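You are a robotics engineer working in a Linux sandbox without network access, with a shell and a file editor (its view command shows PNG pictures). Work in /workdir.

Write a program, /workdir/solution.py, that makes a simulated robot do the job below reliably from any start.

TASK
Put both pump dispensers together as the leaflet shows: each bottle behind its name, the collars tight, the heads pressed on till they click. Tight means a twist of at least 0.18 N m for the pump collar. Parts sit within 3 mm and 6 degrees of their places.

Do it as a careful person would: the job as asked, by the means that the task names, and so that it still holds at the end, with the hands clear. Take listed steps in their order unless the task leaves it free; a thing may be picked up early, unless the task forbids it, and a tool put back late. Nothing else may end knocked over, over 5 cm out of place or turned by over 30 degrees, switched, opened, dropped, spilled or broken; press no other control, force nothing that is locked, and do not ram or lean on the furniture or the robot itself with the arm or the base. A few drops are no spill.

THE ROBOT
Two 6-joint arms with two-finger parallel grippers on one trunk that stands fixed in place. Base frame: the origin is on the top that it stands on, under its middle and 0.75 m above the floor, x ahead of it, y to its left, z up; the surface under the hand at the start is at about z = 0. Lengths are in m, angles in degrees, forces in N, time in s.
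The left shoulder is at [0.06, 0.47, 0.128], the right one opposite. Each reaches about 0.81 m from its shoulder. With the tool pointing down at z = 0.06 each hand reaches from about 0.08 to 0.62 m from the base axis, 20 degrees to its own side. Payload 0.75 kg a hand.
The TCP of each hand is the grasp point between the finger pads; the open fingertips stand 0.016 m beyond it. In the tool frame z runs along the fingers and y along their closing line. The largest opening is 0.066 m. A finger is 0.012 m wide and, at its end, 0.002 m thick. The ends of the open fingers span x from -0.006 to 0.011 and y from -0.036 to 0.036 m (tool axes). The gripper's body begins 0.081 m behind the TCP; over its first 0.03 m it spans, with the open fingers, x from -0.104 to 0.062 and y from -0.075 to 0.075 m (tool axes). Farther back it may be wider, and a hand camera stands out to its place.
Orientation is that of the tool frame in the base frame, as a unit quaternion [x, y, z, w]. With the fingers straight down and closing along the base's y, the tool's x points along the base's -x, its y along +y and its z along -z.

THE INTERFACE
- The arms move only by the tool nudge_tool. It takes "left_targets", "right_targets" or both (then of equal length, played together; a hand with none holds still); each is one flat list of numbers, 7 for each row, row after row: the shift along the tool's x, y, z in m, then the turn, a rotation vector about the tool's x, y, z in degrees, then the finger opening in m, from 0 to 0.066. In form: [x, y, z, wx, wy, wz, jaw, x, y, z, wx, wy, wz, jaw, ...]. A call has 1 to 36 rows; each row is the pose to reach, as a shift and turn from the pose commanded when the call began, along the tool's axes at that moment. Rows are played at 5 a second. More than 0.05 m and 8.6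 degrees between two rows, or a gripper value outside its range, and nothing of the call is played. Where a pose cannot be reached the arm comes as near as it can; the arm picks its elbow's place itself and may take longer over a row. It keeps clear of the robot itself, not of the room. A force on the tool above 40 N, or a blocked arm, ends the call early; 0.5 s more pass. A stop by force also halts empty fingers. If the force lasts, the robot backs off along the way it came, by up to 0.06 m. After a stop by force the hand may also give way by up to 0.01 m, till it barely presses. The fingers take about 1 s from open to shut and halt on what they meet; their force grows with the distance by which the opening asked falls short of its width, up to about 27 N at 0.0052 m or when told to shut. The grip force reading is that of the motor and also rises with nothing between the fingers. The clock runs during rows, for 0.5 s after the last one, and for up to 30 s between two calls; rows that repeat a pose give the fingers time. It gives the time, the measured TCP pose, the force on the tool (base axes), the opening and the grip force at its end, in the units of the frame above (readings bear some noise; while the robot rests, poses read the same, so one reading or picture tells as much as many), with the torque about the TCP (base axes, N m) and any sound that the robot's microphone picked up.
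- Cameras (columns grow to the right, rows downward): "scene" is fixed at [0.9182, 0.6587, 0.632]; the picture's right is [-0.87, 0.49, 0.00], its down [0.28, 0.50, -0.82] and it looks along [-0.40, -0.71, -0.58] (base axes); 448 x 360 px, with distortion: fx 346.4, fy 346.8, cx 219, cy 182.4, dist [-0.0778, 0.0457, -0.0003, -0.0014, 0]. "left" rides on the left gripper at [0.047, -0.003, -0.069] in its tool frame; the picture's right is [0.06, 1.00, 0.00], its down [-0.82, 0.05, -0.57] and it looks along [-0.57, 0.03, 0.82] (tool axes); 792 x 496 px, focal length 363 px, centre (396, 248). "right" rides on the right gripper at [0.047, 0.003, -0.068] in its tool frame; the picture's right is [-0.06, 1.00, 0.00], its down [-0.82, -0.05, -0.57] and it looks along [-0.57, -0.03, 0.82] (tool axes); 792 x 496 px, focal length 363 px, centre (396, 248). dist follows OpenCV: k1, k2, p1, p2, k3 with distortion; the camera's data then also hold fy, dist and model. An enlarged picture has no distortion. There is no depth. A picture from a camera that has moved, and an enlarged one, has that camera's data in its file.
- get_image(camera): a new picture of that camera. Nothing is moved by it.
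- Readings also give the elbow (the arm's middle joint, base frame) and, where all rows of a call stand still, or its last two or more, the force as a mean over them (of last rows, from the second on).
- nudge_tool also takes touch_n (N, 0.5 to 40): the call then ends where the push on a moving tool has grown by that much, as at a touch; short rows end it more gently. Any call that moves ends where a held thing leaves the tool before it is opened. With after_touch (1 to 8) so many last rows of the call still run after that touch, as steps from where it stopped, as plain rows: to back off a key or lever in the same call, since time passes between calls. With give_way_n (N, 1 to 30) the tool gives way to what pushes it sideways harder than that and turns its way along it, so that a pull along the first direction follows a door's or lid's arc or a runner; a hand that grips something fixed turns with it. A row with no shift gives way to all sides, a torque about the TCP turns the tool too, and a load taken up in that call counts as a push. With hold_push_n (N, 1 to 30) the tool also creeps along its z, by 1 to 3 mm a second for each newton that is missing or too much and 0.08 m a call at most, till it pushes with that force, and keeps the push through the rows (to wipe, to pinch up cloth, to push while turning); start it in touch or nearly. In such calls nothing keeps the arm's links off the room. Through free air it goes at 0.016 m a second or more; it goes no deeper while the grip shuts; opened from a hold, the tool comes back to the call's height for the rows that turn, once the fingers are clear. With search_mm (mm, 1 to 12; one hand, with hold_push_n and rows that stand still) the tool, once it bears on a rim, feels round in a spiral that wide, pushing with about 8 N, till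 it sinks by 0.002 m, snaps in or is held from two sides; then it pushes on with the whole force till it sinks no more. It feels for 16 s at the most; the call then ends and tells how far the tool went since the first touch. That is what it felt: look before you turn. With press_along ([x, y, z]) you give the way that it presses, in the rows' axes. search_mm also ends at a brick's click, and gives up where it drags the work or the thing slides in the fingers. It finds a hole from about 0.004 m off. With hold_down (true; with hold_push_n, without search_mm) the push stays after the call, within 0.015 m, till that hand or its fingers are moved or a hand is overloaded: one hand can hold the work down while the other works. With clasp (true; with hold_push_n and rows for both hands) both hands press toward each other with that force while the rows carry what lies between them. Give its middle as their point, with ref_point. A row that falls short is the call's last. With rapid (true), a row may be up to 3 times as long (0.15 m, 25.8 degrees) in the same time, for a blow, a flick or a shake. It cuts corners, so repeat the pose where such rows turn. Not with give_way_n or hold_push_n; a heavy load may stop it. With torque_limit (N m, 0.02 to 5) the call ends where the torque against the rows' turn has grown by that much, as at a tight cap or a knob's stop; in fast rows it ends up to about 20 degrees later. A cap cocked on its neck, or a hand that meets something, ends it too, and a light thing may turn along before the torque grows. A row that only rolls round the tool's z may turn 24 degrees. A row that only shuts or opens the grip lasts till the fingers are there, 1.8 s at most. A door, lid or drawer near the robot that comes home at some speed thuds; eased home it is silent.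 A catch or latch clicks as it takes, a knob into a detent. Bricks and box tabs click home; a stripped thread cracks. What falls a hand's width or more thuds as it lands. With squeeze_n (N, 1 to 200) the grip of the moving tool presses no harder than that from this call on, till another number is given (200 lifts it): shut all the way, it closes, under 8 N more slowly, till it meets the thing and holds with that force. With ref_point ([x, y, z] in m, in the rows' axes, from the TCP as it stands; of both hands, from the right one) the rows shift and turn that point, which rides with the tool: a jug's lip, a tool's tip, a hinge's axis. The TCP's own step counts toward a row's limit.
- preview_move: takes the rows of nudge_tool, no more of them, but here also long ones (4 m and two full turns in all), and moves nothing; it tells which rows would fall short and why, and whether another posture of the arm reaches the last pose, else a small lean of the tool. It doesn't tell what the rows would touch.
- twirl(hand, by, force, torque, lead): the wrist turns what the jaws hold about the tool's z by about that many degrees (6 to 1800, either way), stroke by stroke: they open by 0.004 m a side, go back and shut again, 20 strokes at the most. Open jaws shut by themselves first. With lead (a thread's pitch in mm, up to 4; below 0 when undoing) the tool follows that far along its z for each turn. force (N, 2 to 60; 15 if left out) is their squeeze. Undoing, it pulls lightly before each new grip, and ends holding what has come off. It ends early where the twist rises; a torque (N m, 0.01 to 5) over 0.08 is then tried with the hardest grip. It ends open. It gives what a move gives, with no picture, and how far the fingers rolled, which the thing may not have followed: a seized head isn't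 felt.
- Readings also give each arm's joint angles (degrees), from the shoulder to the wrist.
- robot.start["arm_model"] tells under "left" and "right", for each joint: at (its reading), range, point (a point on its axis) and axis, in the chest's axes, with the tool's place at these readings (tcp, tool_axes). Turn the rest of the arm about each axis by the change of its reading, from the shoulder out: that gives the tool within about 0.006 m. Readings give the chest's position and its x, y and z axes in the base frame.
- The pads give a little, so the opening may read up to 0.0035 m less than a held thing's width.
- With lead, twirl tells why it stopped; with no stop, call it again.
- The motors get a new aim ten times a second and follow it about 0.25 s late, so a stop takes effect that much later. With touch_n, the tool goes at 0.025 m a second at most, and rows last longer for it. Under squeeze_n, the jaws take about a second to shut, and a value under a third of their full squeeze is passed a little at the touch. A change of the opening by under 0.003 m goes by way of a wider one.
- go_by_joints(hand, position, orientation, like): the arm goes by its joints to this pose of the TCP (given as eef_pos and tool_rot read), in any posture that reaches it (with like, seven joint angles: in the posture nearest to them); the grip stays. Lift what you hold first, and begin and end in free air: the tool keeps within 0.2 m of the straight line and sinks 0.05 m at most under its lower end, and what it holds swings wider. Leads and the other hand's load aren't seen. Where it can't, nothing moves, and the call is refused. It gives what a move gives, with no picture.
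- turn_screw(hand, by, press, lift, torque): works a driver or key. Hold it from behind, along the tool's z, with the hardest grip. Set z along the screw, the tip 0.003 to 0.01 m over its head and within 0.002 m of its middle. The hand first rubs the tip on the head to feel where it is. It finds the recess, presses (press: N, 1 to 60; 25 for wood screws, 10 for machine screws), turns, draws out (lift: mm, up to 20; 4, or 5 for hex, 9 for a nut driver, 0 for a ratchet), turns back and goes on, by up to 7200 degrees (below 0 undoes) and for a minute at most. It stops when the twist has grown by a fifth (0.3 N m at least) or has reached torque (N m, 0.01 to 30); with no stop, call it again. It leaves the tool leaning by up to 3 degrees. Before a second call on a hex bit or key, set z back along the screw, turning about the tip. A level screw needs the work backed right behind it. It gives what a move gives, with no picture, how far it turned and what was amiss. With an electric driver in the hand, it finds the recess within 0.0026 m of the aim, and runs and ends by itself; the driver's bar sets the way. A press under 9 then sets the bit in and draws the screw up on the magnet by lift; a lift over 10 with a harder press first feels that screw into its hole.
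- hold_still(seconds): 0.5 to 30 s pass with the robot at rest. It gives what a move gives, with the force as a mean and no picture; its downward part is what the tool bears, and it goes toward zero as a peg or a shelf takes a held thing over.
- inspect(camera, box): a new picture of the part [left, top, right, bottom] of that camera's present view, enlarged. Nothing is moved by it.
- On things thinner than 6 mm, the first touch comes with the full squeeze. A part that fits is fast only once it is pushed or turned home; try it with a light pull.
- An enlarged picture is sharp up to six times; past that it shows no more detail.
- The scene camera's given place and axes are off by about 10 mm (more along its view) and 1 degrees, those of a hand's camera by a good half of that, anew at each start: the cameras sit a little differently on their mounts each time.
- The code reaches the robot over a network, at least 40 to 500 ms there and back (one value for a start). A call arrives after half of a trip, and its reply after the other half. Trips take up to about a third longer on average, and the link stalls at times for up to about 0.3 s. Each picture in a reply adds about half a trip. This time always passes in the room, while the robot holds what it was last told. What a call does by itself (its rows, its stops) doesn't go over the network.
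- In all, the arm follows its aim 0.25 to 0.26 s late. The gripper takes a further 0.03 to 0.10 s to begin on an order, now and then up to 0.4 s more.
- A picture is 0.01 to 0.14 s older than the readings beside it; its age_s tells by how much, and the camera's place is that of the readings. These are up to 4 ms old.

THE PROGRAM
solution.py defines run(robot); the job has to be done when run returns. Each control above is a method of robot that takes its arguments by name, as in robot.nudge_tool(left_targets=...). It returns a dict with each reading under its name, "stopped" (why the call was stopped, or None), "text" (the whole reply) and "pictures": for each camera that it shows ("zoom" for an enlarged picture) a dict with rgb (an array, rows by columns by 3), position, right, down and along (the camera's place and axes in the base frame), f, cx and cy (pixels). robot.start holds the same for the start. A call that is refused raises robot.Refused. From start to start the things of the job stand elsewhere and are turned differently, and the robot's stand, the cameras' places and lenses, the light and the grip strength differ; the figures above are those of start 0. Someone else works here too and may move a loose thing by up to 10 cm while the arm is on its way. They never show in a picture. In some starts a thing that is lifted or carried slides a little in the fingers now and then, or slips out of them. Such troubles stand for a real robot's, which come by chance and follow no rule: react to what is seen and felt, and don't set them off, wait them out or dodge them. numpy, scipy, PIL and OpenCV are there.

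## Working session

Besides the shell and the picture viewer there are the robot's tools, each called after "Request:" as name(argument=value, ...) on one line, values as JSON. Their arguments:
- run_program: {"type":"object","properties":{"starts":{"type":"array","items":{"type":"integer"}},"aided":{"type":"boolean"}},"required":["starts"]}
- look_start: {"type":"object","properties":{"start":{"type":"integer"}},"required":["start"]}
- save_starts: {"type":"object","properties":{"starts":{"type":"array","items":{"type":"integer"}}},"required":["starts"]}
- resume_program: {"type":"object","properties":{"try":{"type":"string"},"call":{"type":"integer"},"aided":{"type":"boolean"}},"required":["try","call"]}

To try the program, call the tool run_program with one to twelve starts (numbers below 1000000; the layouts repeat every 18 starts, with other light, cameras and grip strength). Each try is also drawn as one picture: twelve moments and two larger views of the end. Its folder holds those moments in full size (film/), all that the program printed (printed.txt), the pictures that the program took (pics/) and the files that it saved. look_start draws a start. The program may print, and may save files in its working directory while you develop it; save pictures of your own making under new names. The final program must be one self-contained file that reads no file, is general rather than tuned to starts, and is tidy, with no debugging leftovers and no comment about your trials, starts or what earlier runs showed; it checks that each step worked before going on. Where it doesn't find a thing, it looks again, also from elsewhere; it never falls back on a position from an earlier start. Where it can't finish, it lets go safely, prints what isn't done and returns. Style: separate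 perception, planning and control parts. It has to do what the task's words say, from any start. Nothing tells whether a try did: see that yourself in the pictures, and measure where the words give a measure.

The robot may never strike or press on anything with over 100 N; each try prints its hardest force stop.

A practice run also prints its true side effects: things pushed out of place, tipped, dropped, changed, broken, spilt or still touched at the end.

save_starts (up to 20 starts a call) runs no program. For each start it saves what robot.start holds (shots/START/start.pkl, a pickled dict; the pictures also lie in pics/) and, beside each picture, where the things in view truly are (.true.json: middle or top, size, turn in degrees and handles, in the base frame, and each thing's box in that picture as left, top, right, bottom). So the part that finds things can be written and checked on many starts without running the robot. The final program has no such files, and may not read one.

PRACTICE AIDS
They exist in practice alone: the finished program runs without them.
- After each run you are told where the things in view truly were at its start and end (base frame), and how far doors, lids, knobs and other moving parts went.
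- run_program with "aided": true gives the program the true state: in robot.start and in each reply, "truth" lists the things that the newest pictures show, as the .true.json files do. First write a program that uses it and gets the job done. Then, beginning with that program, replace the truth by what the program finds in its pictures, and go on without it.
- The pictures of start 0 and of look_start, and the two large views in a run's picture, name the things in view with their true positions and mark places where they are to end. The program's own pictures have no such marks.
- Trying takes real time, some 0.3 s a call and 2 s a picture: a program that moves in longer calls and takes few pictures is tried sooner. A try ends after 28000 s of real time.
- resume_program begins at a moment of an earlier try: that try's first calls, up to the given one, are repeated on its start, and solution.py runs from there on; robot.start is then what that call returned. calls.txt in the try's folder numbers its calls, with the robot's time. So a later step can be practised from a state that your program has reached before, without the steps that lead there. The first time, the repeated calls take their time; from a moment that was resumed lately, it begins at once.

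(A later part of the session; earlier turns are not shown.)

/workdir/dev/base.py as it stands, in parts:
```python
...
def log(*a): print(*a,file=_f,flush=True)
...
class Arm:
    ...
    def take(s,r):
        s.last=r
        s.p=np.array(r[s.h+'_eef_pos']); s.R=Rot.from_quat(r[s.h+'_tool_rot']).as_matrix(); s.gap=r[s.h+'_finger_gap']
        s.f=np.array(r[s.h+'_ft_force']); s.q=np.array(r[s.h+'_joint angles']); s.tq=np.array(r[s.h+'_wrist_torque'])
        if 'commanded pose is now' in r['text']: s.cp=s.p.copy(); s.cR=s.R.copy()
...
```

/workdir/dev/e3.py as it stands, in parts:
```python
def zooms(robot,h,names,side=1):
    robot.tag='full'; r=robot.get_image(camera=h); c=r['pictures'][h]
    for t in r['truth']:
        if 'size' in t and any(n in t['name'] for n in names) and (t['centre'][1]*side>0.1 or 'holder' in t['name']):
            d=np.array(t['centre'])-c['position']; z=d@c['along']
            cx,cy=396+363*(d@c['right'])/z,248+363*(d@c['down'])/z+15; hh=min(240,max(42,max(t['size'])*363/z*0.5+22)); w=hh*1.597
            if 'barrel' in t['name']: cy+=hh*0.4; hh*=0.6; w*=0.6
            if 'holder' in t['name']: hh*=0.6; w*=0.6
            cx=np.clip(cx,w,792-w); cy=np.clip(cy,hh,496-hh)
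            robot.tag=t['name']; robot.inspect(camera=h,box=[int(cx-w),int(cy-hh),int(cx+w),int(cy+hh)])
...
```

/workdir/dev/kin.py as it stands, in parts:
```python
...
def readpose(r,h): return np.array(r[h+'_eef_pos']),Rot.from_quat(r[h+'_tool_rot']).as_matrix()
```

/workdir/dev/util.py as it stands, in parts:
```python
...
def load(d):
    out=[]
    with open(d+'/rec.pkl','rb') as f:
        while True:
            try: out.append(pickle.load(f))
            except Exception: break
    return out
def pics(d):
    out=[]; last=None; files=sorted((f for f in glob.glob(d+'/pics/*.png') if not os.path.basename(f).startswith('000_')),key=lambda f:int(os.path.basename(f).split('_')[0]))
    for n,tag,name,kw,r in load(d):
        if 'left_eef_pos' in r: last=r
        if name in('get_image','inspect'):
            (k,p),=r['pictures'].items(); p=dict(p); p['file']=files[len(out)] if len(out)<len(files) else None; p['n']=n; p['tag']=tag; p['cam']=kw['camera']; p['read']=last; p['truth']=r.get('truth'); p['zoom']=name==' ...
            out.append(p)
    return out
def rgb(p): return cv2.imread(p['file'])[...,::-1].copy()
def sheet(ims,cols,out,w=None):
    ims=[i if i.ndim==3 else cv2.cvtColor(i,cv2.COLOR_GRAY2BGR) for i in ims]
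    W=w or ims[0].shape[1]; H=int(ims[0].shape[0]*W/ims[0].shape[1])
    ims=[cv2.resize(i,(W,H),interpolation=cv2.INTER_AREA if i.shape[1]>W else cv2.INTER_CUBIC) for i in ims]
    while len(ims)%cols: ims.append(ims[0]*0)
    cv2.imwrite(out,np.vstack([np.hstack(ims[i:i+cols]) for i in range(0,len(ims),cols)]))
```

View /tmp/a.png

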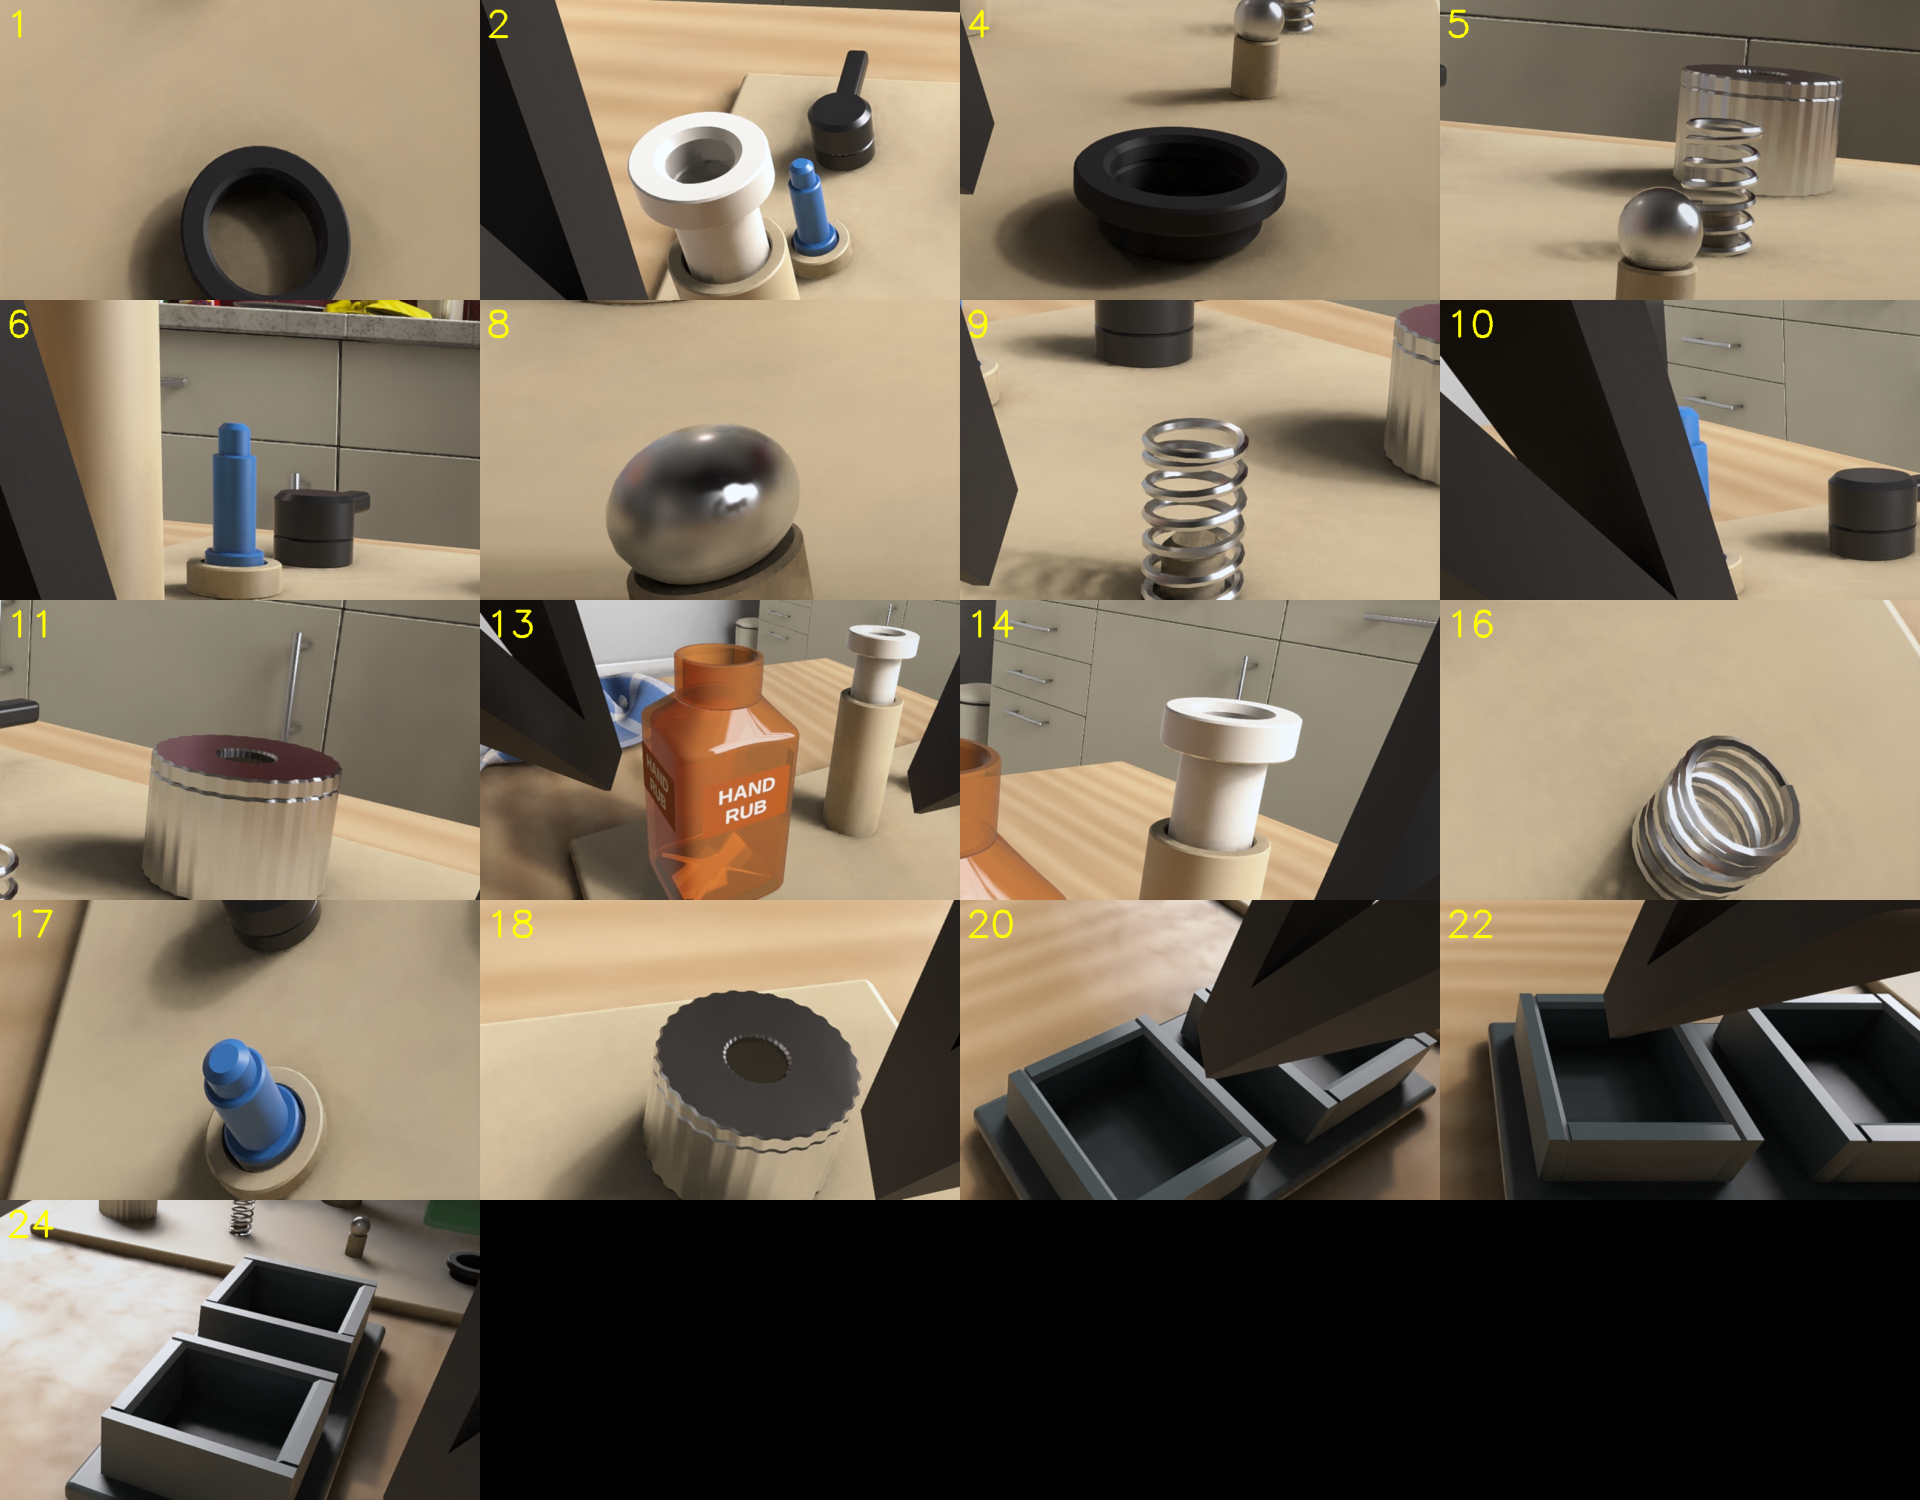

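```bash
cd /workdir/dev; python3 - <<'E'
from util import *
ims=[]
for h in('left','right'):
    A=np.array([pickle.load(open(f'../shots/{s}/start.pkl','rb'))['pictures'][h]['rgb'] for s in range(18)]).astype(np.float32)
    L=np.log(A.mean(3)+8)
    G=np.array([np.minimum(np.hypot(cv2.Sobel(l,-1,1,0),cv2.Sobel(l,-1,0,1)),1.5) for l in L]).mean(0)
    ims.append(np.clip(G*400,0,255).astype(np.uint8))
P=pics('../runs/005_start10')
for i in (8,10):
    ims.append((255*(cv2.imread(P[i]['file'])/255.)**0.5).astype(np.uint8))
sheet(ims,2,'/tmp/a.png')
E
```

```text
(no output)
```

View /tmp/a.png

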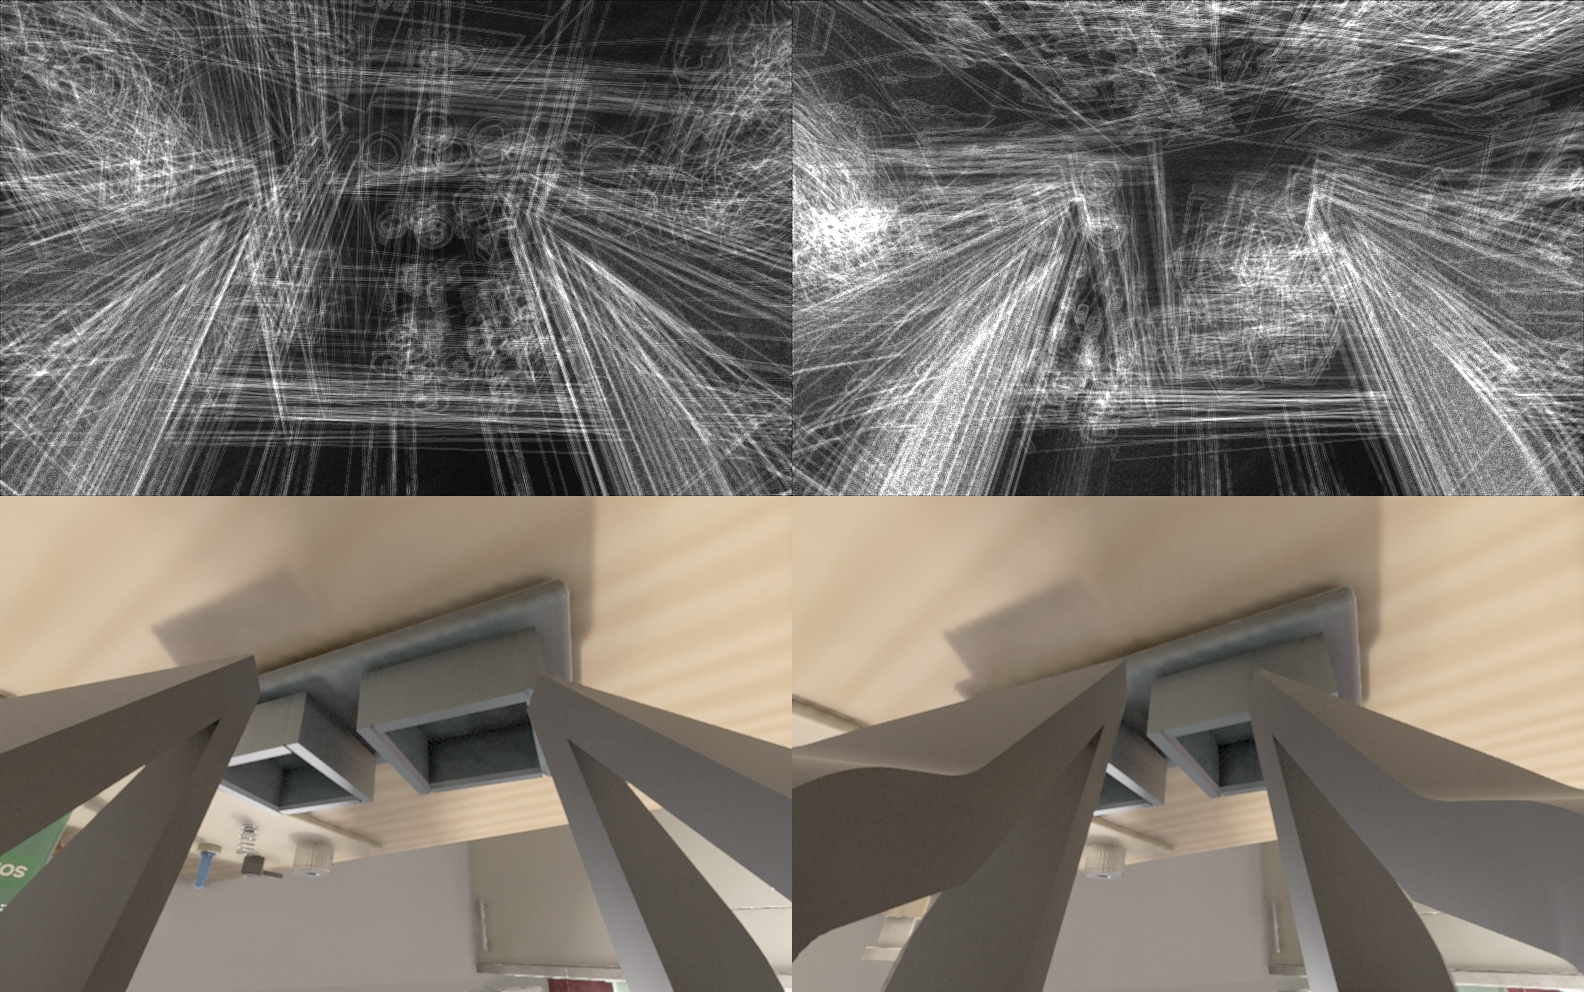

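```bash
mkdir -p /workdir/dev/src; cd /workdir/dev; cat > src/a_geometry.py <<'E'
import itertools
from dataclasses import dataclass, field

import cv2
import numpy as np
from scipy.optimize import least_squares
from scipy.spatial.transform import Rotation

# --------------------------------------------------------------------------
# Geometry
# --------------------------------------------------------------------------

UP = np.array([0.0, 0.0, 1.0])


def unit(v):
    v = np.asarray(v, float)
    return v / np.maximum(np.linalg.norm(v, axis=-1, keepdims=True), 1e-12)


def wrap(angle, period=360.0):
    return (angle + period / 2) % period - period / 2


def turn(rotvec):
    return cv2.Rodrigues(np.radians(np.asarray(rotvec, float)))[0]


def rotvec_of(matrix):
    return Rotation.from_matrix(matrix).as_rotvec(degrees=True)


def about_y(angle):
    return turn([0, angle, 0])


def about_z(angle):
    return turn([0, 0, angle])


def bearing(v):
    return float(np.degrees(np.arctan2(v[1], v[0])))


def swing(a, b):
    """The shortest rotation that takes direction a to direction b."""
    axis = np.cross(unit(a), unit(b))
    return turn(unit(axis) * np.degrees(np.arctan2(np.linalg.norm(axis), unit(a) @ unit(b))))


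def grid(*spans):
    """All combinations of symmetric ranges, each given as (half width, step)."""
    axes = [np.arange(-round(half / step), round(half / step) + 1) * step for half, step in spans]
    return np.stack(np.meshgrid(*axes, indexing="ij"), -1).reshape(-1, len(spans)).astype(float)


class Pose:
    """A rigid transform; `@` applies it to another pose or to points."""

    def __init__(self, p=(0, 0, 0), R=None):
        self.p = np.array(p, float)
        self.R = np.eye(3) if R is None else np.array(R, float)

    def __matmul__(self, other):
        if isinstance(other, Pose):
            return Pose(self.R @ other.p + self.p, self.R @ other.R)
        return np.asarray(other, float) @ self.R.T + self.p

    def inverse(self):
        return Pose(-self.R.T @ self.p, self.R.T)

    def shifted(self, shift):
        return Pose(self.p + shift, self.R)

    def raised(self, height):
        return self.shifted(UP * height)

    def stepped(self, step):
        """Shifted by step[:3] and turned about its own origin by the rotation vector step[3:]."""
        return Pose(self.p + step[:3], turn(step[3:]) @ self.R)

    def step_from(self, other):
        return np.concatenate([self.p - other.p, rotvec_of(self.R @ other.R.T)])

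    def upright(self):
        return Pose(self.p, swing(self.R[:, 2], UP) @ self.R)

    @property
    def yaw(self):
        return bearing(self.upright().R[:, 0])

    @property
    def lean(self):
        return float(np.degrees(np.arccos(np.clip(self.R[2, 2], -1, 1))))


E
cat > src/b_solids.py <<'E'
# --------------------------------------------------------------------------
# Solids: each tells its outline as seen from an eye, and what it hides
# --------------------------------------------------------------------------

SKIN = 0.12


def along(a, b, count):
    share = (np.arange(count)[:, None] + 0.5) / count
    return a + share * (b - a)


def samples_for(length, spacing):
    return int(round(round(length / 4) * 4 / spacing))


def outline_rows(points, tangents, normals):
    return np.hstack(np.broadcast_arrays(points, tangents, normals))


class Lathe:
    """A body turned about z. The profile runs counter-clockwise through (radius, height) corners;
    a third entry of 0 marks a corner that shows no sharp edge."""

    def __init__(self, profile, at=(0, 0, 0)):
        self.corners = np.array([c[:2] for c in profile], float)
        self.sharp = [len(c) == 2 and c[0] > 0 for c in profile]
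        self.at = np.array(at, float)

    def outline(self, eye, spacing):
        eye = eye - self.at
        following = np.roll(self.corners, -1, 0)
        faces = unit((following - self.corners)[:, ::-1] * [1, -1])
        facing = np.arctan2(eye[1], eye[0])
        rows = []
        for i, ((r, z), (r2, z2), (nr, nz)) in enumerate(zip(self.corners, following, faces)):
            if self.sharp[i]:
                angle = facing + along(0, 2 * np.pi, max(12, samples_for(2 * np.pi * r, spacing)))
                out = np.hstack([np.cos(angle), np.sin(angle), 0 * angle])
                mr, mz = unit(faces[i] + faces[i - 1])
                rows.append(outline_rows(self.at + r * out + z * UP, np.cross(UP, out), mr * out + mz * UP))
            if nr > 0.3 and abs(z2 - z) > 2:
                cosine = (r - nz / nr * (eye[2] - z)) / max(np.hypot(eye[0], eye[1]), 1e-6)
                for side in (-1, 1) if abs(cosine) < 0.95 else ():
                    angle = facing + side * np.arccos(cosine)
                    out = np.array([np.cos(angle), np.sin(angle), 0])
                    a, b = self.at + r * out + z * UP, self.at + r2 * out + z2 * UP
                    points = along(a, b, max(2, samples_for(abs(z2 - z), spacing)))
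                    rows.append(outline_rows(points, unit(b - a), nr * out + nz * UP))
        return np.vstack(rows)

    def hides(self, points, eye):
        p, d = points - self.at, eye - points
        d[np.abs(d[:, 2]) < 1e-9, 2] = 1e-9
        hidden = np.zeros(len(p), bool)
        for (r, z), (r2, z2) in zip(self.corners, np.roll(self.corners, -1, 0)):
            if abs(z2 - z) < 1e-6:
                t = (z - p[:, 2]) / d[:, 2]
                radius = np.hypot(p[:, 0] + t * d[:, 0], p[:, 1] + t * d[:, 1])
                hidden |= (t > 0) & (t < 1) & (radius > min(r, r2)) & (radius < max(r, r2))
            elif r + r2 > 0:
                slope = (r2 - r) / (z2 - z)
                r0, dr = r + slope * (p[:, 2] - z), slope * d[:, 2]
                a = d[:, 0] ** 2 + d[:, 1] ** 2 - dr ** 2 + 1e-12
                b = p[:, 0] * d[:, 0] + p[:, 1] * d[:, 1] - r0 * dr
                root = b * b - a * (p[:, 0] ** 2 + p[:, 1] ** 2 - r0 ** 2)
                for sign in (-1, 1):
                    t = (-b + sign * np.sqrt(np.abs(root))) / a
                    height = p[:, 2] + t * d[:, 2]
                    hidden |= (root > 0) & (t > 0) & (t < 1) & (height > min(z, z2)) & (height < max(z, z2))
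        return hidden


class Block:
    """A box that only hides things; its edges, where they count, are given as Lines."""

    def __init__(self, low, high):
        self.low, self.high = np.minimum(low, high), np.maximum(low, high)

    def outline(self, eye, spacing):
        return np.zeros((0, 9))

    def hides(self, points, eye):
        d = eye - points + 1e-9
        a, b = (self.low - points) / d, (self.high - points) / d
        return np.maximum(np.minimum(a, b).max(1), 0) < np.minimum(np.maximum(a, b).min(1), 1)


class Lines:
    """Straight edges, each as (one end, other end, outward direction)."""

    def __init__(self, lines):
        self.lines = np.array(lines, float)

    def outline(self, eye, spacing):
        return np.vstack([
            outline_rows(along(a, b, max(2, samples_for(np.linalg.norm(b - a), spacing))), unit(b - a), unit(out))
            for a, b, out in self.lines])

    def hides(self, points, eye):
        return np.zeros(len(points), bool)


class Rods(Lines):
    """Rounded edges of a given radius, each as (one end of its axis, other end, outward direction)."""

    def __init__(self, lines, radius):
        super().__init__(lines)
        self.radius = radius

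    def outline(self, eye, spacing):
        rows = super().outline(eye, spacing)
        rims = tube_outline(rows[:, :3], rows[:, 3:6], self.radius, eye)
        return rims[(rims[:, 6:] * np.tile(rows[:, 6:], (2, 1))).sum(1) > 0.7]


def tube_outline(axis, tangents, radius, eye):
    sight = eye - axis
    sight -= tangents * (sight * tangents).sum(1, keepdims=True)
    sine = np.minimum(radius / np.linalg.norm(sight, axis=1, keepdims=True), 1)
    across = np.cross(tangents, unit(sight)) * np.sqrt(1 - sine ** 2)
    normals = [unit(sight) * sine + side * across for side in (-1, 1)]
    return np.vstack([outline_rows(axis + radius * n, tangents, n) for n in normals])


class Sphere:
    def __init__(self, radius, at):
        self.radius, self.at = radius, np.array(at, float)

    def outline(self, eye, spacing):
        sight = eye - self.at
        sine = self.radius / np.linalg.norm(sight)
        angle = along(0, 2 * np.pi, max(12, samples_for(2 * np.pi * self.radius, spacing)))
        first = unit(np.cross(sight, [1e-3, 0, 1]))
        out = np.cos(angle) * first + np.sin(angle) * np.cross(unit(sight), first)
        normals = out * np.sqrt(1 - sine ** 2) + unit(sight) * sine
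        return outline_rows(self.at + self.radius * normals, np.cross(unit(sight), out), normals)

    def hides(self, points, eye):
        d, to = unit(eye - points), self.at - points
        ahead = (d * to).sum(1)
        return (ahead > 0) & ((to * to).sum(1) - ahead ** 2 < self.radius ** 2)


class Coil:
    """A wire wound about z; `rise` lists (turns, height) along it."""

    def __init__(self, radius, wire, rise):
        self.radius, self.wire, self.rise = radius, wire, np.array(rise, float)

    def centre_line(self, turns):
        angle = 2 * np.pi * turns
        return np.stack([self.radius * np.cos(angle), self.radius * np.sin(angle), np.interp(turns, *self.rise.T)], 1)

    def outline(self, eye, spacing):
        turns = along(self.rise[0, 0], self.rise[-1, 0], int(150 / spacing))[:, 0]
        axis = self.centre_line(turns)
        return tube_outline(axis, unit(self.centre_line(turns + 1e-4) - axis), self.wire, eye)

    def hides(self, points, eye):
        axis = self.centre_line(np.linspace(self.rise[0, 0], self.rise[-1, 0], 360))
        d = unit(eye - points)
        ahead = d @ axis.T - (d * points).sum(1)[:, None]
        square = (points ** 2).sum(1)[:, None] - 2 * points @ axis.T + (axis ** 2).sum(1)
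        return ((ahead > 2) & (square - ahead ** 2 < self.wire ** 2)).any(1)


class Shape:
    """Solids in one frame. `covers` hide edges but add none."""

    def __init__(self, solids, spacing, covers=()):
        self.solids, self.spacing, self.covers = list(solids), spacing, list(covers)

    def hides(self, points, eye):
        return np.any([solid.hides(points, eye) for solid in self.solids + self.covers], axis=0)

    def edges(self, eye):
        """Points and tangents of the edges that can be seen from the eye."""
        rows = np.vstack([solid.outline(eye, self.spacing) for solid in self.solids])
        rows = rows[~self.hides(rows[:, :3] + SKIN * rows[:, 6:], eye)]
        return rows[:, :3], rows[:, 3:6]


E
cat > src/d_vision.py <<'E'
# --------------------------------------------------------------------------
# Perception: matching shapes to the edges in a picture
# --------------------------------------------------------------------------

DIRECTIONS = 12


def sample(image, places):
    places = np.asarray(places, np.float32)
    return cv2.remap(image, places[..., 0], places[..., 1], cv2.INTER_LINEAR, borderMode=cv2.BORDER_REPLICATE)


class View:
    """A picture with its camera. `masked` marks pixels to ignore, `covers` lists (shape, pose) in front."""

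    def __init__(self, picture, eye):
        self.rgb = np.asarray(picture["rgb"], np.float32)
        self.f = float(picture["f"])
        self.centre = np.array([picture["cx"], picture["cy"]], float) - 0.5
        self.size = np.array(self.rgb.shape[1::-1])
        self.eye = eye
        self.masked = np.zeros(self.rgb.shape[:2], bool)
        self.covers = []
        self.smooth = cv2.GaussianBlur(self.rgb, (0, 0), 0.8)
        self.gx = cv2.Scharr(self.smooth, -1, 1, 0, scale=1 / 32)
        self.gy = cv2.Scharr(self.smooth, -1, 0, 1, scale=1 / 32)
        grain = np.percentile(np.sqrt((self.gx[::3, ::3] ** 2).mean(2)), 40)
        self.faint = 1.6 * grain + 0.1 + 0.008 * cv2.blur(self.smooth.mean(2), (7, 7))
        self._distances = None

    def project(self, points):
        local = (points - self.eye.p) @ self.eye.R
        return self.centre + self.f * local[..., :2] / np.maximum(local[..., 2:], 1.0)

    def ray(self, pixel):
        flat = (np.asarray(pixel, float) - self.centre) / self.f
        return unit(np.concatenate([flat, np.ones_like(flat[..., :1])], -1)) @ self.eye.R.T

    def on_plane(self, pixel, height):
        ray = self.ray(pixel)
        return self.eye.p + ray * (height - self.eye.p[2]) / np.minimum(ray[..., 2:], -1e-3)

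    def scale_at(self, point):
        """Pixels per millimetre."""
        return self.f / max((point - self.eye.p) @ self.eye.R[:, 2], 20.0)

    def shows(self, points):
        pixels = self.project(points)
        index = np.clip(np.rint(pixels), 0, self.size - 1).astype(int)
        shown = np.all((pixels > 2) & (pixels < self.size - 3), -1) & ~self.masked[index[..., 1], index[..., 0]]
        for shape, pose in self.covers:
            shown &= ~shape.hides(pose.inverse() @ points, pose.inverse() @ self.eye.p)
        return shown

    def outline(self, shape, pose, clip=True):
        """The shape's visible edge points, with their pixels and their normals in the picture."""
        points, tangents = shape.edges(pose.inverse() @ self.eye.p)
        points, tangents = pose @ points, tangents @ pose.R.T
        if clip:
            shown = self.shows(points)
            points, tangents = points[shown], tangents[shown]
        pixels = self.project(points)
        return points, pixels, unit(self.project(points + 0.01 * tangents) - pixels)[:, ::-1] * [1, -1]

    def edges_near(self, pixels, normals, reach):
        """For each pixel, the offset along its normal to the likeliest edge, and how clear that is (0 to 1)."""
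        offsets = np.arange(-np.ceil(reach) - 0.5, np.ceil(reach) + 0.75, 0.5)
        tangents = normals[:, ::-1] * [-1, 1]
        places = pixels[:, None] + offsets[:, None] * normals[:, None]
        gx, gy = (np.mean([sample(g, places + side * tangents[:, None]) for side in (-1.5, 0, 1.5)], 0)
                  for g in (self.gx, self.gy))
        nx, ny = normals[:, None, :1], normals[:, None, 1:]
        across = np.sqrt(((gx * nx + gy * ny) ** 2).mean(2))
        askew = np.sqrt(((gy * nx - gx * ny) ** 2).mean(2))
        before, peak, after = across[:, :-2], across[:, 1:-1], across[:, 2:]
        ratio = peak / sample(self.faint, places)[:, 1:-1]
        valid = (peak >= before) & (peak > after) & (askew[:, 1:-1] < 0.45 * peak) & (ratio > 1)
        exact = offsets[1:-1] + 0.25 * (before - after) / np.minimum(before - 2 * peak + after, -1e-6)
        merit = np.where(valid, np.log1p(ratio) * np.exp(-np.minimum((exact / reach) ** 2, 9)), 0)
        best = np.arange(len(pixels)), merit.argmax(1)
        clear = np.where(valid[best], 1 - np.exp(-(ratio[best] - 0.7) / 1.2), 0)
        return np.where(valid[best], exact[best], 0), clear

    def distances(self):
        """For each edge direction, a map of the distance to the nearest such edge; -1 where nothing is seen."""
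        if self._distances is None:
            xx, yy, xy = (cv2.GaussianBlur((a * b).mean(2), (0, 0), 0.7)
                          for a, b in ((self.gx, self.gx), (self.gy, self.gy), (self.gx, self.gy)))
            angle = 0.5 * np.arctan2(2 * xy, xx - yy)
            strength = 100 * np.minimum(np.sqrt(np.hypot(xx - yy, 2 * xy)) / self.faint, 150)
            dx, dy = (np.int16(strength * part(angle)) for part in (np.cos, np.sin))
            thin = (cv2.Canny(dx, dy, 110, 190, L2gradient=True) > 0) & ~self.masked
            maps = []
            for k in range(DIRECTIONS):
                alike = thin & (np.abs(wrap(angle - k * np.pi / DIRECTIONS, np.pi)) < 1.05 * np.pi / DIRECTIONS)
                distance = cv2.distanceTransform(np.uint8(~alike), cv2.DIST_L2, 3)
                maps.append(np.pad(np.where(self.masked, -1, np.minimum(distance, 99)), 1, constant_values=-1))
            self._distances = np.array(maps, np.float32)
        return self._distances


def scan(view, shape, pose, shifts, slack, most=130):
    """How well the shape matches at each of many shifts, with edges counted up to `slack` mm away."""
    points, _, normals = view.outline(shape, pose, clip=False)
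    chosen = np.linspace(0, len(points) - 1, min(most, len(points))).astype(int)
    kinds = np.rint(np.arctan2(normals[chosen, 1], normals[chosen, 0]) * DIRECTIONS / np.pi).astype(int) % DIRECTIONS
    local = np.float32((points[chosen] - view.eye.p) @ view.eye.R)
    maps, scores = view.distances(), []
    for batch in np.array_split(np.float32(shifts @ view.eye.R), 1 + len(shifts) // 3000):
        scale = np.float32(view.f) / np.maximum(local[:, 2] + batch[:, 2:], 1)
        u, v = (np.clip((local[:, k] + batch[:, k:k + 1]) * scale + np.float32(view.centre[k] + 1.5),
                        0, view.size[k] + 1).astype(np.int32) for k in (0, 1))
        distance = maps[kinds, v, u]
        match = np.maximum(1 - (distance / (slack * scale + 1)) ** 2, 0)
        scores.append(np.where(distance < 0, 0.25, match).mean(1))
    return np.concatenate(scores)


def best_apart(shifts, scores, count, apart):
    """Indices of the best scores whose shifts lie some way from each other."""
    scores, chosen = scores.copy(), []
    while len(chosen) < count and np.isfinite(scores.max()):
        chosen.append(int(scores.argmax()))
        scores[np.linalg.norm(shifts - shifts[chosen[-1]], axis=1) < apart] = -np.inf
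    return chosen


@dataclass
class Match:
    pose: Pose
    score: float        # share of the visible outline that lies on edges
    count: int          # outline points in view
    info: np.ndarray    # what the pictures tell about the pose, as an inverse covariance


def edge_equations(view, shape, pose, reach):
    """Linear equations that tie a step of the pose to the edges found near the shape's outline."""
    points, pixels, normals = view.outline(shape, pose)
    if not len(points):
        return np.zeros((0, 6)), np.zeros(0), np.zeros(0)
    offsets, clear = view.edges_near(pixels, normals, reach)
    local = (points - view.eye.p) @ view.eye.R
    depth = np.maximum(local[:, 2:], 1.0)
    pull = np.hstack([normals, -(normals * local[:, :2]).sum(1, keepdims=True) / depth]) * view.f / depth
    pull = pull @ view.eye.R.T
    return np.hstack([pull, np.radians(np.cross(points - pose.p, pull))]), offsets, clear


def stiffness(sigmas, frame=np.eye(3)):
    """Inverse covariance of a pose with these six deviations along and about the axes of a frame."""
    axes = np.kron(np.eye(2), frame)
    return axes @ np.diag(1 / np.square(np.asarray(sigmas, float))) @ axes.T


def refine(views, shape, pose, prior, anchor=None, reaches=(5, 3.5, 2.5, 2, 1.5)):
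    """Draws the shape onto the pictures' edges; `prior` is the stiffness that ties it to `anchor`."""
    anchor = anchor or pose
    for reach in reaches:
        slopes, offsets, clear = (np.concatenate(parts) for parts in
                                  zip(*(edge_equations(view, shape, pose, reach) for view in views)))
        away, step = pose.step_from(anchor), np.zeros(6)
        for width in (0.6 * reach, 0.4 * reach, 0.3 * reach):
            weights = clear / (1 + ((offsets - slopes @ step) / width) ** 2) ** 2
            info = slopes.T @ (slopes * weights[:, None]) / 0.7 ** 2
            step = np.linalg.solve(info + prior, slopes.T @ (weights * offsets) / 0.7 ** 2 - prior @ away)
        pose = pose.stepped(step)
    agreement = clear * np.exp(-0.5 * ((offsets - slopes @ step) / 0.8) ** 2)
    return Match(pose, float(agreement.sum() / max(len(clear), 12)), len(clear), info)


E
cat > geo.py <<'E'
# parametrised shapes for offline measuring
import glob
for f in ('a_geometry','b_solids','d_vision'): exec(open(f'/workdir/dev/src/{f}.py').read())
import json,os
from util import *
import kin
D=dict(tu0=-50,tu1=262,tv0=-50,tv1=145,tr=1.5,
 se_r=16,se_z=6,se_top=10,se_ri=10.6,se_rc=12,se_zc=8.5,se_rp=13,se_zp=2,se_rp0=11.5,
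 ba_r=6,ba_z=19,pe_r=5.7,pe_z=14.5,
 fl_r=15.7,fl_z0=99,fl_z1=107,fl_rc=10.5,fl_ri=8.3,fl_zc=104.5,bo_r=10,st_r=14.5,st_ri=11.5,st_z=78,
 pi_r0=7.5,pi_z0=11,pi_r1=5.5,pi_z1=36,pi_r2=4,pi_z2=42.8,pi_r3=2.8,pi_z3=44,ri_r=12,ri_ri=8.7,ri_z=7,
 co_r=20.2,co_z=28,co_ri=6.8,co_g=24,co_u=217,
 he_r=12.5,he_z=20.3,he_rt=10.8,he_zt=22,he_g=8,he_u=213.5,sp_w=4,sp_l=43.5,sp_z0=15,sp_z1=21.5,
 ne_r=16,ne_ri=13.5,ne_z0=88,ne_z=104,bt_w=25,bt_rr=6,bt_z=75,
 sr_r=6.8,sr_w=0.7,sr_t0=0.0,sr_n=5,sr_z0=0.7,sr_z1=24.3,
 ho_l=90,ho_w=42.5,ho_z=8,ho_r=2.5,po_c=42,po_o=32,po_i=26,po_ch=28,po_z=38,po_zc=35.5)
if os.path.exists('/workdir/dev/dims.json'): D.update(json.load(open('/workdir/dev/dims.json')))
def rect(x0,x1,y0,y1,z,out=1,up=1,trim=0):
    x0,x1=min(x0,x1),max(x0,x1); y0,y1=min(y0,y1),max(y0,y1); t=trim
    return [((x0+t,y0,z),(x1-t,y0,z),(0,-out,up)),((x0+t,y1,z),(x1-t,y1,z),(0,out,up)),((x0,y0+t,z),(x0,y1-t,z),(-out,0,up)),((x1,y0+t,z),(x1,y1-t,z),(out,0,up))]
class NS:
    def __init__(s,d): s.__dict__.update(d)
def tray(D,sg):
    d=NS(D); S=[]
    S+=[Rods(rect(d.tu0+d.tr,d.tu1-d.tr,sg*(d.tv0+d.tr),sg*(d.tv1-d.tr),-d.tr),d.tr)]
    S+=[Lathe([(d.se_ri,0,0),(d.se_rp0,0,0),(d.se_rp,d.se_zp),(d.se_rp,d.se_z,0),(d.se_r,d.se_z),(d.se_r,d.se_top),(d.se_rc,d.se_top),(d.se_ri,d.se_zc)],(-10,sg*100,0))]
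    S+=[Sphere(d.ba_r,(60,sg*100,d.ba_z)),Lathe([(0,0),(d.pe_r,0,0),(d.pe_r,d.pe_z),(0,d.pe_z)],(60,sg*100,0))]
    S+=[Lathe([(d.fl_ri,60,0),(d.bo_r,60,0),(d.bo_r,d.fl_z0,0),(d.fl_r,d.fl_z0),(d.fl_r,d.fl_z1),(d.fl_rc,d.fl_z1),(d.fl_ri,d.fl_zc)],(85,0,0)),Lathe([(d.st_ri,0,0),(d.st_r,0,0),(d.st_r,d.st_z),(d.st_ri,d.st_z)],(85,0,0))]
    S+=[Lathe([(0,0),(d.pi_r0,0),(d.pi_r0,d.pi_z0),(d.pi_r1,d.pi_z0,0),(d.pi_r1,d.pi_z1),(d.pi_r2,d.pi_z1,0),(d.pi_r2,d.pi_z2),(d.pi_r3,d.pi_z3),(0,d.pi_z3)],(155,0,0)),Lathe([(d.ri_ri,0,0),(d.ri_r,0,0),(d.ri_r,d.ri_z),(d.ri_ri,d.ri_z)],(155,0,0))]
    S+=[Lathe([(d.co_ri,0,0),(d.co_r,0,0),(d.co_r,d.co_z),(d.co_ri,d.co_z)],(d.co_u,sg*100,0))]
    u=d.he_u
    S+=[Lathe([(0,0),(d.he_r,0),(d.he_r,d.he_z),(d.he_rt,d.he_zt),(0,d.he_zt)],(u,0,0)),Block((u,-d.sp_w+.4,d.sp_z0+.4),(u+d.sp_l-.4,d.sp_w-.4,d.sp_z1-.4)),
        Rods([((u+12,s*(d.sp_w-1),z),(u+d.sp_l-1,s*(d.sp_w-1),z),(0,s,k)) for s in(-1,1) for z,k in((d.sp_z0+1,-1),(d.sp_z1-1,1))]+[((u+d.sp_l-1,-3,z),(u+d.sp_l-1,3,z),(1,0,k)) for z,k in((d.sp_z0+1,-1),(d.sp_z1-1,1))],1)]
    w=d.bt_w-d.bt_rr
    S+=[Lathe([(d.ne_ri,d.ne_z0,0),(d.ne_r,d.ne_z0,0),(d.ne_r,d.ne_z),(d.ne_ri,d.ne_z)]),Rods([((a*w,b*w,4),(a*w,b*w,72),(a,b,0)) for a in(-1,1) for b in(-1,1)],d.bt_rr),Block((-23,-23,0),(23,23,78))]
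    if D.get('coil'): 
        c=Coil(d.sr_r,d.sr_w,[(d.sr_t0-d.sr_e,d.sr_z0),(d.sr_t0,d.sr_z0),(d.sr_t0+d.sr_n,d.sr_z1),(d.sr_t0+d.sr_n+d.sr_e,d.sr_z1)]); cl=c.centre_line; c.centre_line=lambda t: cl(t)+[135,sg*100,0]; S.append(c)
    return Shape(S,1.7)
def holder(D,sg=0):
    d=NS(D); r=d.ho_r
    S=[Rods(rect(-d.ho_w+r,d.ho_w-r,-d.ho_l+r,d.ho_l-r,d.ho_z-r),r),Block((-41,-88.5,0),(41,88.5,7))]
    for s in(-1,1):
        c=s*d.po_c; o=d.po_o; i=d.po_i; h=d.po_ch
        S+=[Lines(rect(-o,o,c-o,c+o,d.po_z)+rect(-i,i,c-i,c+i,d.po_zc,-1,0.3,1)+rect(-h,h,c-h,c+h,d.po_z,-0.3,1,3)+[((a*o,c+b*o,10),(a*o,c+b*o,36),(a,b,0)) for a in(-1,1) for b in(-1,1)])]
        for a in(-1,1): S+=[Block((a*i,c-o,0),(a*o,c+o,d.po_zc)),Block((-o,c+a*i,0),(o,c+a*o,d.po_zc)),Block((a*h,c-o,0),(a*o,c+o,d.po_z)),Block((-o,c+a*h,0),(o,c+a*o,d.po_z))]
    return Shape(S,3)
def eye_of(p): return Pose(np.array(p['position'])*1000,Rotation.from_matrix(np.array([p['right'],p['down'],p['along']]).T).as_matrix())
def draw(view,items,scale=1,gamma=0.7):
    im=np.uint8(255*(view.rgb[...,::-1]/255)**gamma); im=cv2.resize(im,None,fx=scale,fy=scale,interpolation=cv2.INTER_CUBIC)
    for shape,pose in items:
        _,px,n=view.outline(shape,pose)
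        if len(px)==0: continue
        off,cl=view.edges_near(px,n,2)
        for (x,y),o,c in zip(px,off,cl):
            cv2.circle(im,(int(((x+.5)*scale-.5)*16),int(((y+.5)*scale-.5)*16)),18,(0,255,0) if c>0.3 and abs(o)<1 else (0,0,255),-1,cv2.LINE_AA,4)
    return im
E
cat > fingers.py <<'E'
from geo import *
MOUNT={}
for h in('left','right'):
    M=[]
    for s in range(18):
        d=pickle.load(open(f'../shots/{s}/start.pkl','rb')); p,R=kin.readpose(d,h); M.append(Pose(p*1000,R).inverse()@eye_of(d['pictures'][h]))
    MOUNT[h]=Pose(np.mean([m.p for m in M],0),Rotation.from_matrix([m.R for m in M]).mean().as_matrix()); print(h,MOUNT[h].p,rotvec_of(MOUNT[h].R),np.std([m.p for m in M],0))
F=dict(x0=6.,x1=-6.,z0=16.,z1=16.,y0=0.,t=2.3,ax=0.22,ay=0.3,cx=-0.22,cy=0.0)
def fingers(F,gap):
    f=NS(F); L=[]
    for s in(-1,1):
        y=gap/2+f.y0
        L+=[((f.x0+f.ax*2,s*(y+f.t+f.ay*2),f.z0-2),(f.x0+f.ax*38,s*(y+f.t+f.ay*38),f.z0-38),(1,s,0)),((f.x0,s*y,f.z0),(f.x1,s*y,f.z1),(0,-s,1)),((f.x1,s*y,f.z1),(f.x1+f.cx*60,s*(y+f.cy*60),f.z1-60),(-1,-s,0))]
    return Shape([Lines(L)],1.5)
groups=[]
for s in range(18):
    d=pickle.load(open(f'../shots/{s}/start.pkl','rb'))
    for h in('left','right'):
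        V=[(View(d['pictures'][h],MOUNT[h]),66)]
        for r in glob.glob(f'../runs/00[45]_start{s}'):
            for p in pics(r):
                if p['cam']==h and not p['zoom'] and any(k in p['tag'] for k in('jaw','over','spring')) and p['read'][h+'_finger_gap']>0.005:
                    p['rgb']=rgb(p); V.append((View(p,MOUNT[h]),p['read'][h+'_finger_gap']*1000))
        v=V[min(1,len(V)-1)][0]; sh=fingers(F,66); G=grid((10,1),(10,1),(10,2))@v.eye.R.T
        sc=scan(v,sh,Pose(),G,1.0); v._distances=None
        m=max((refine([v],sh,Pose(G[i]),stiffness([5,5,5,1,1,1]),Pose(),reaches=(9,6,4,3,2)) for i in best_apart(G,sc,5,2.5)),key=lambda m:m.score)
        groups.append([s,h,V,m.pose,m.score])
keys=list(F); F0=dict(F); sig=dict(x0=.3,x1=.3,z0=.3,z1=.3,y0=1,t=1,ax=.2,ay=.2,cx=.2,cy=.1)
for it,reach in enumerate((14,10,8,6,5,4,3,2,2,2)):
    n=len(keys)+6*len(groups); H=np.zeros((n,n)); g=np.zeros(n); res=[]
    for gi,G in enumerate(groups):
        s,h,V,pose,_=G; idx=list(range(len(keys)))+list(range(len(keys)+6*gi,len(keys)+6*gi+6)); sc=[]
        if it in(4,6):
            v=V[min(1,len(V)-1)][0]; sh=fingers(F,66); GG=grid((10,1),(10,1),(10,2))@v.eye.R.T
            s_=scan(v,sh,Pose(),GG,1.0); v._distances=None
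            pose=G[3]=max((refine([v],sh,Pose(GG[i]),stiffness([5,5,5,1,1,1]),Pose(),reaches=(9,6,4,3,2)) for i in best_apart(GG,s_,5,2.5)),key=lambda m:m.score).pose
        for v,gap in V:
            sh=fingers(F,gap); pts,px,nn=v.outline(sh,pose,clip=False); ok=v.shows(pts)
            J,off,cl=edge_equations(v,sh,pose,reach)
            JF=np.array([((v.outline(fingers({**F,k:F[k]+1e-4},gap),pose,clip=False)[1]-px)*nn).sum(1)[ok]/1e-4 for k in keys]).T
            J=np.hstack([JF,J]); w=cl/(1+(off/(0.4*reach))**2)**2/0.5**2
            H[np.ix_(idx,idx)]+=J.T@(J*w[:,None]); g[idx]+=J.T@(w*off); res+=list(np.abs(off[cl>0.5])); sc.append(np.mean((cl>0.3)&(np.abs(off)<1)))
        P=stiffness([3,3,3,.4,.4,.4]); H[np.ix_(idx[-6:],idx[-6:])]+=P; g[idx[-6:]]-=P@pose.step_from(Pose()); G[4]=np.mean(sc)
    for i,k in enumerate(keys): H[i,i]+=1/sig[k]**2; g[i]-=(F[k]-F0[k])/sig[k]**2
    x=np.linalg.solve(H,g)
    for i,k in enumerate(keys): F[k]+=x[i]
    for gi,G in enumerate(groups): G[3]=G[3].stepped(x[len(keys)+6*gi:][:6])
print(np.median(res),{k:round(float(v),3) for k,v in F.items()})
E=np.array([(G[3].inverse()@MOUNT[G[1]]).step_from(MOUNT[G[1]]) for G in groups]); print(E.mean(0),E.std(0),np.abs(E).max(0)); print(np.round([G[4] for G in groups],2)); print(np.linalg.norm(E[:,:3],axis=1).round(1))
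pickle.dump({(G[0],G[1]):((G[3].inverse()@MOUNT[G[1]]).p,(G[3].inverse()@MOUNT[G[1]]).R) for G in groups},open('mounts.pkl','wb'))
E
time python3 fingers.py
```

```text
left [ 47.0369  -2.8164 -69.1398] [-28.0719 -26.4544  83.6263] [0.3366 0.3795 0.1819]
right [ 47.0597   2.8486 -68.5484] [-26.8638 -28.513   90.2374] [0.2716 0.3354 0.1263]
0.0826192856175537 {'x0': 5.362, 'x1': -4.509, 'z0': 15.879, 'z1': 15.995, 'y0': -0.06, 't': 1.97, 'ax': 0.199, 'ay': 0.442, 'cx': -0.366, 'cy': 0.103}
[-2.3619 -0.2197  0.3708  0.0299 -0.0127 -0.1617] [4.8361 3.1705 6.3128 0.377  0.3053 0.5066] [13.875   8.5947 16.551   1.0649  0.6804  1.5793]
[0.93 0.93 0.98 0.97 0.99 0.98 0.95 0.96 0.9  0.93 0.96 0.93 0.97 0.88 0.98 0.96 0.97 0.96 0.92 0.91 0.93 0.96 0.94 0.94 0.98 0.93 0.99 0.99 0.57 0.97 0.95 0.99 1.   0.96 0.98 0.95]
[ 5.7  5.5  6.1  4.4  7.   8.7  9.2  9.9  3.6  7.5 12.8  6.3  7.1  4.8  7.8  9.4  8.9  9.9  7.7  6.5 10.6  4.5  3.6  3.2  6.6  9.5  7.6  4.6 21.3  7.4  3.1  3.2  9.   8.7 21.5 11.5]
real	0m28.820s
user	0m26.042s
sys	0m2.883s
```

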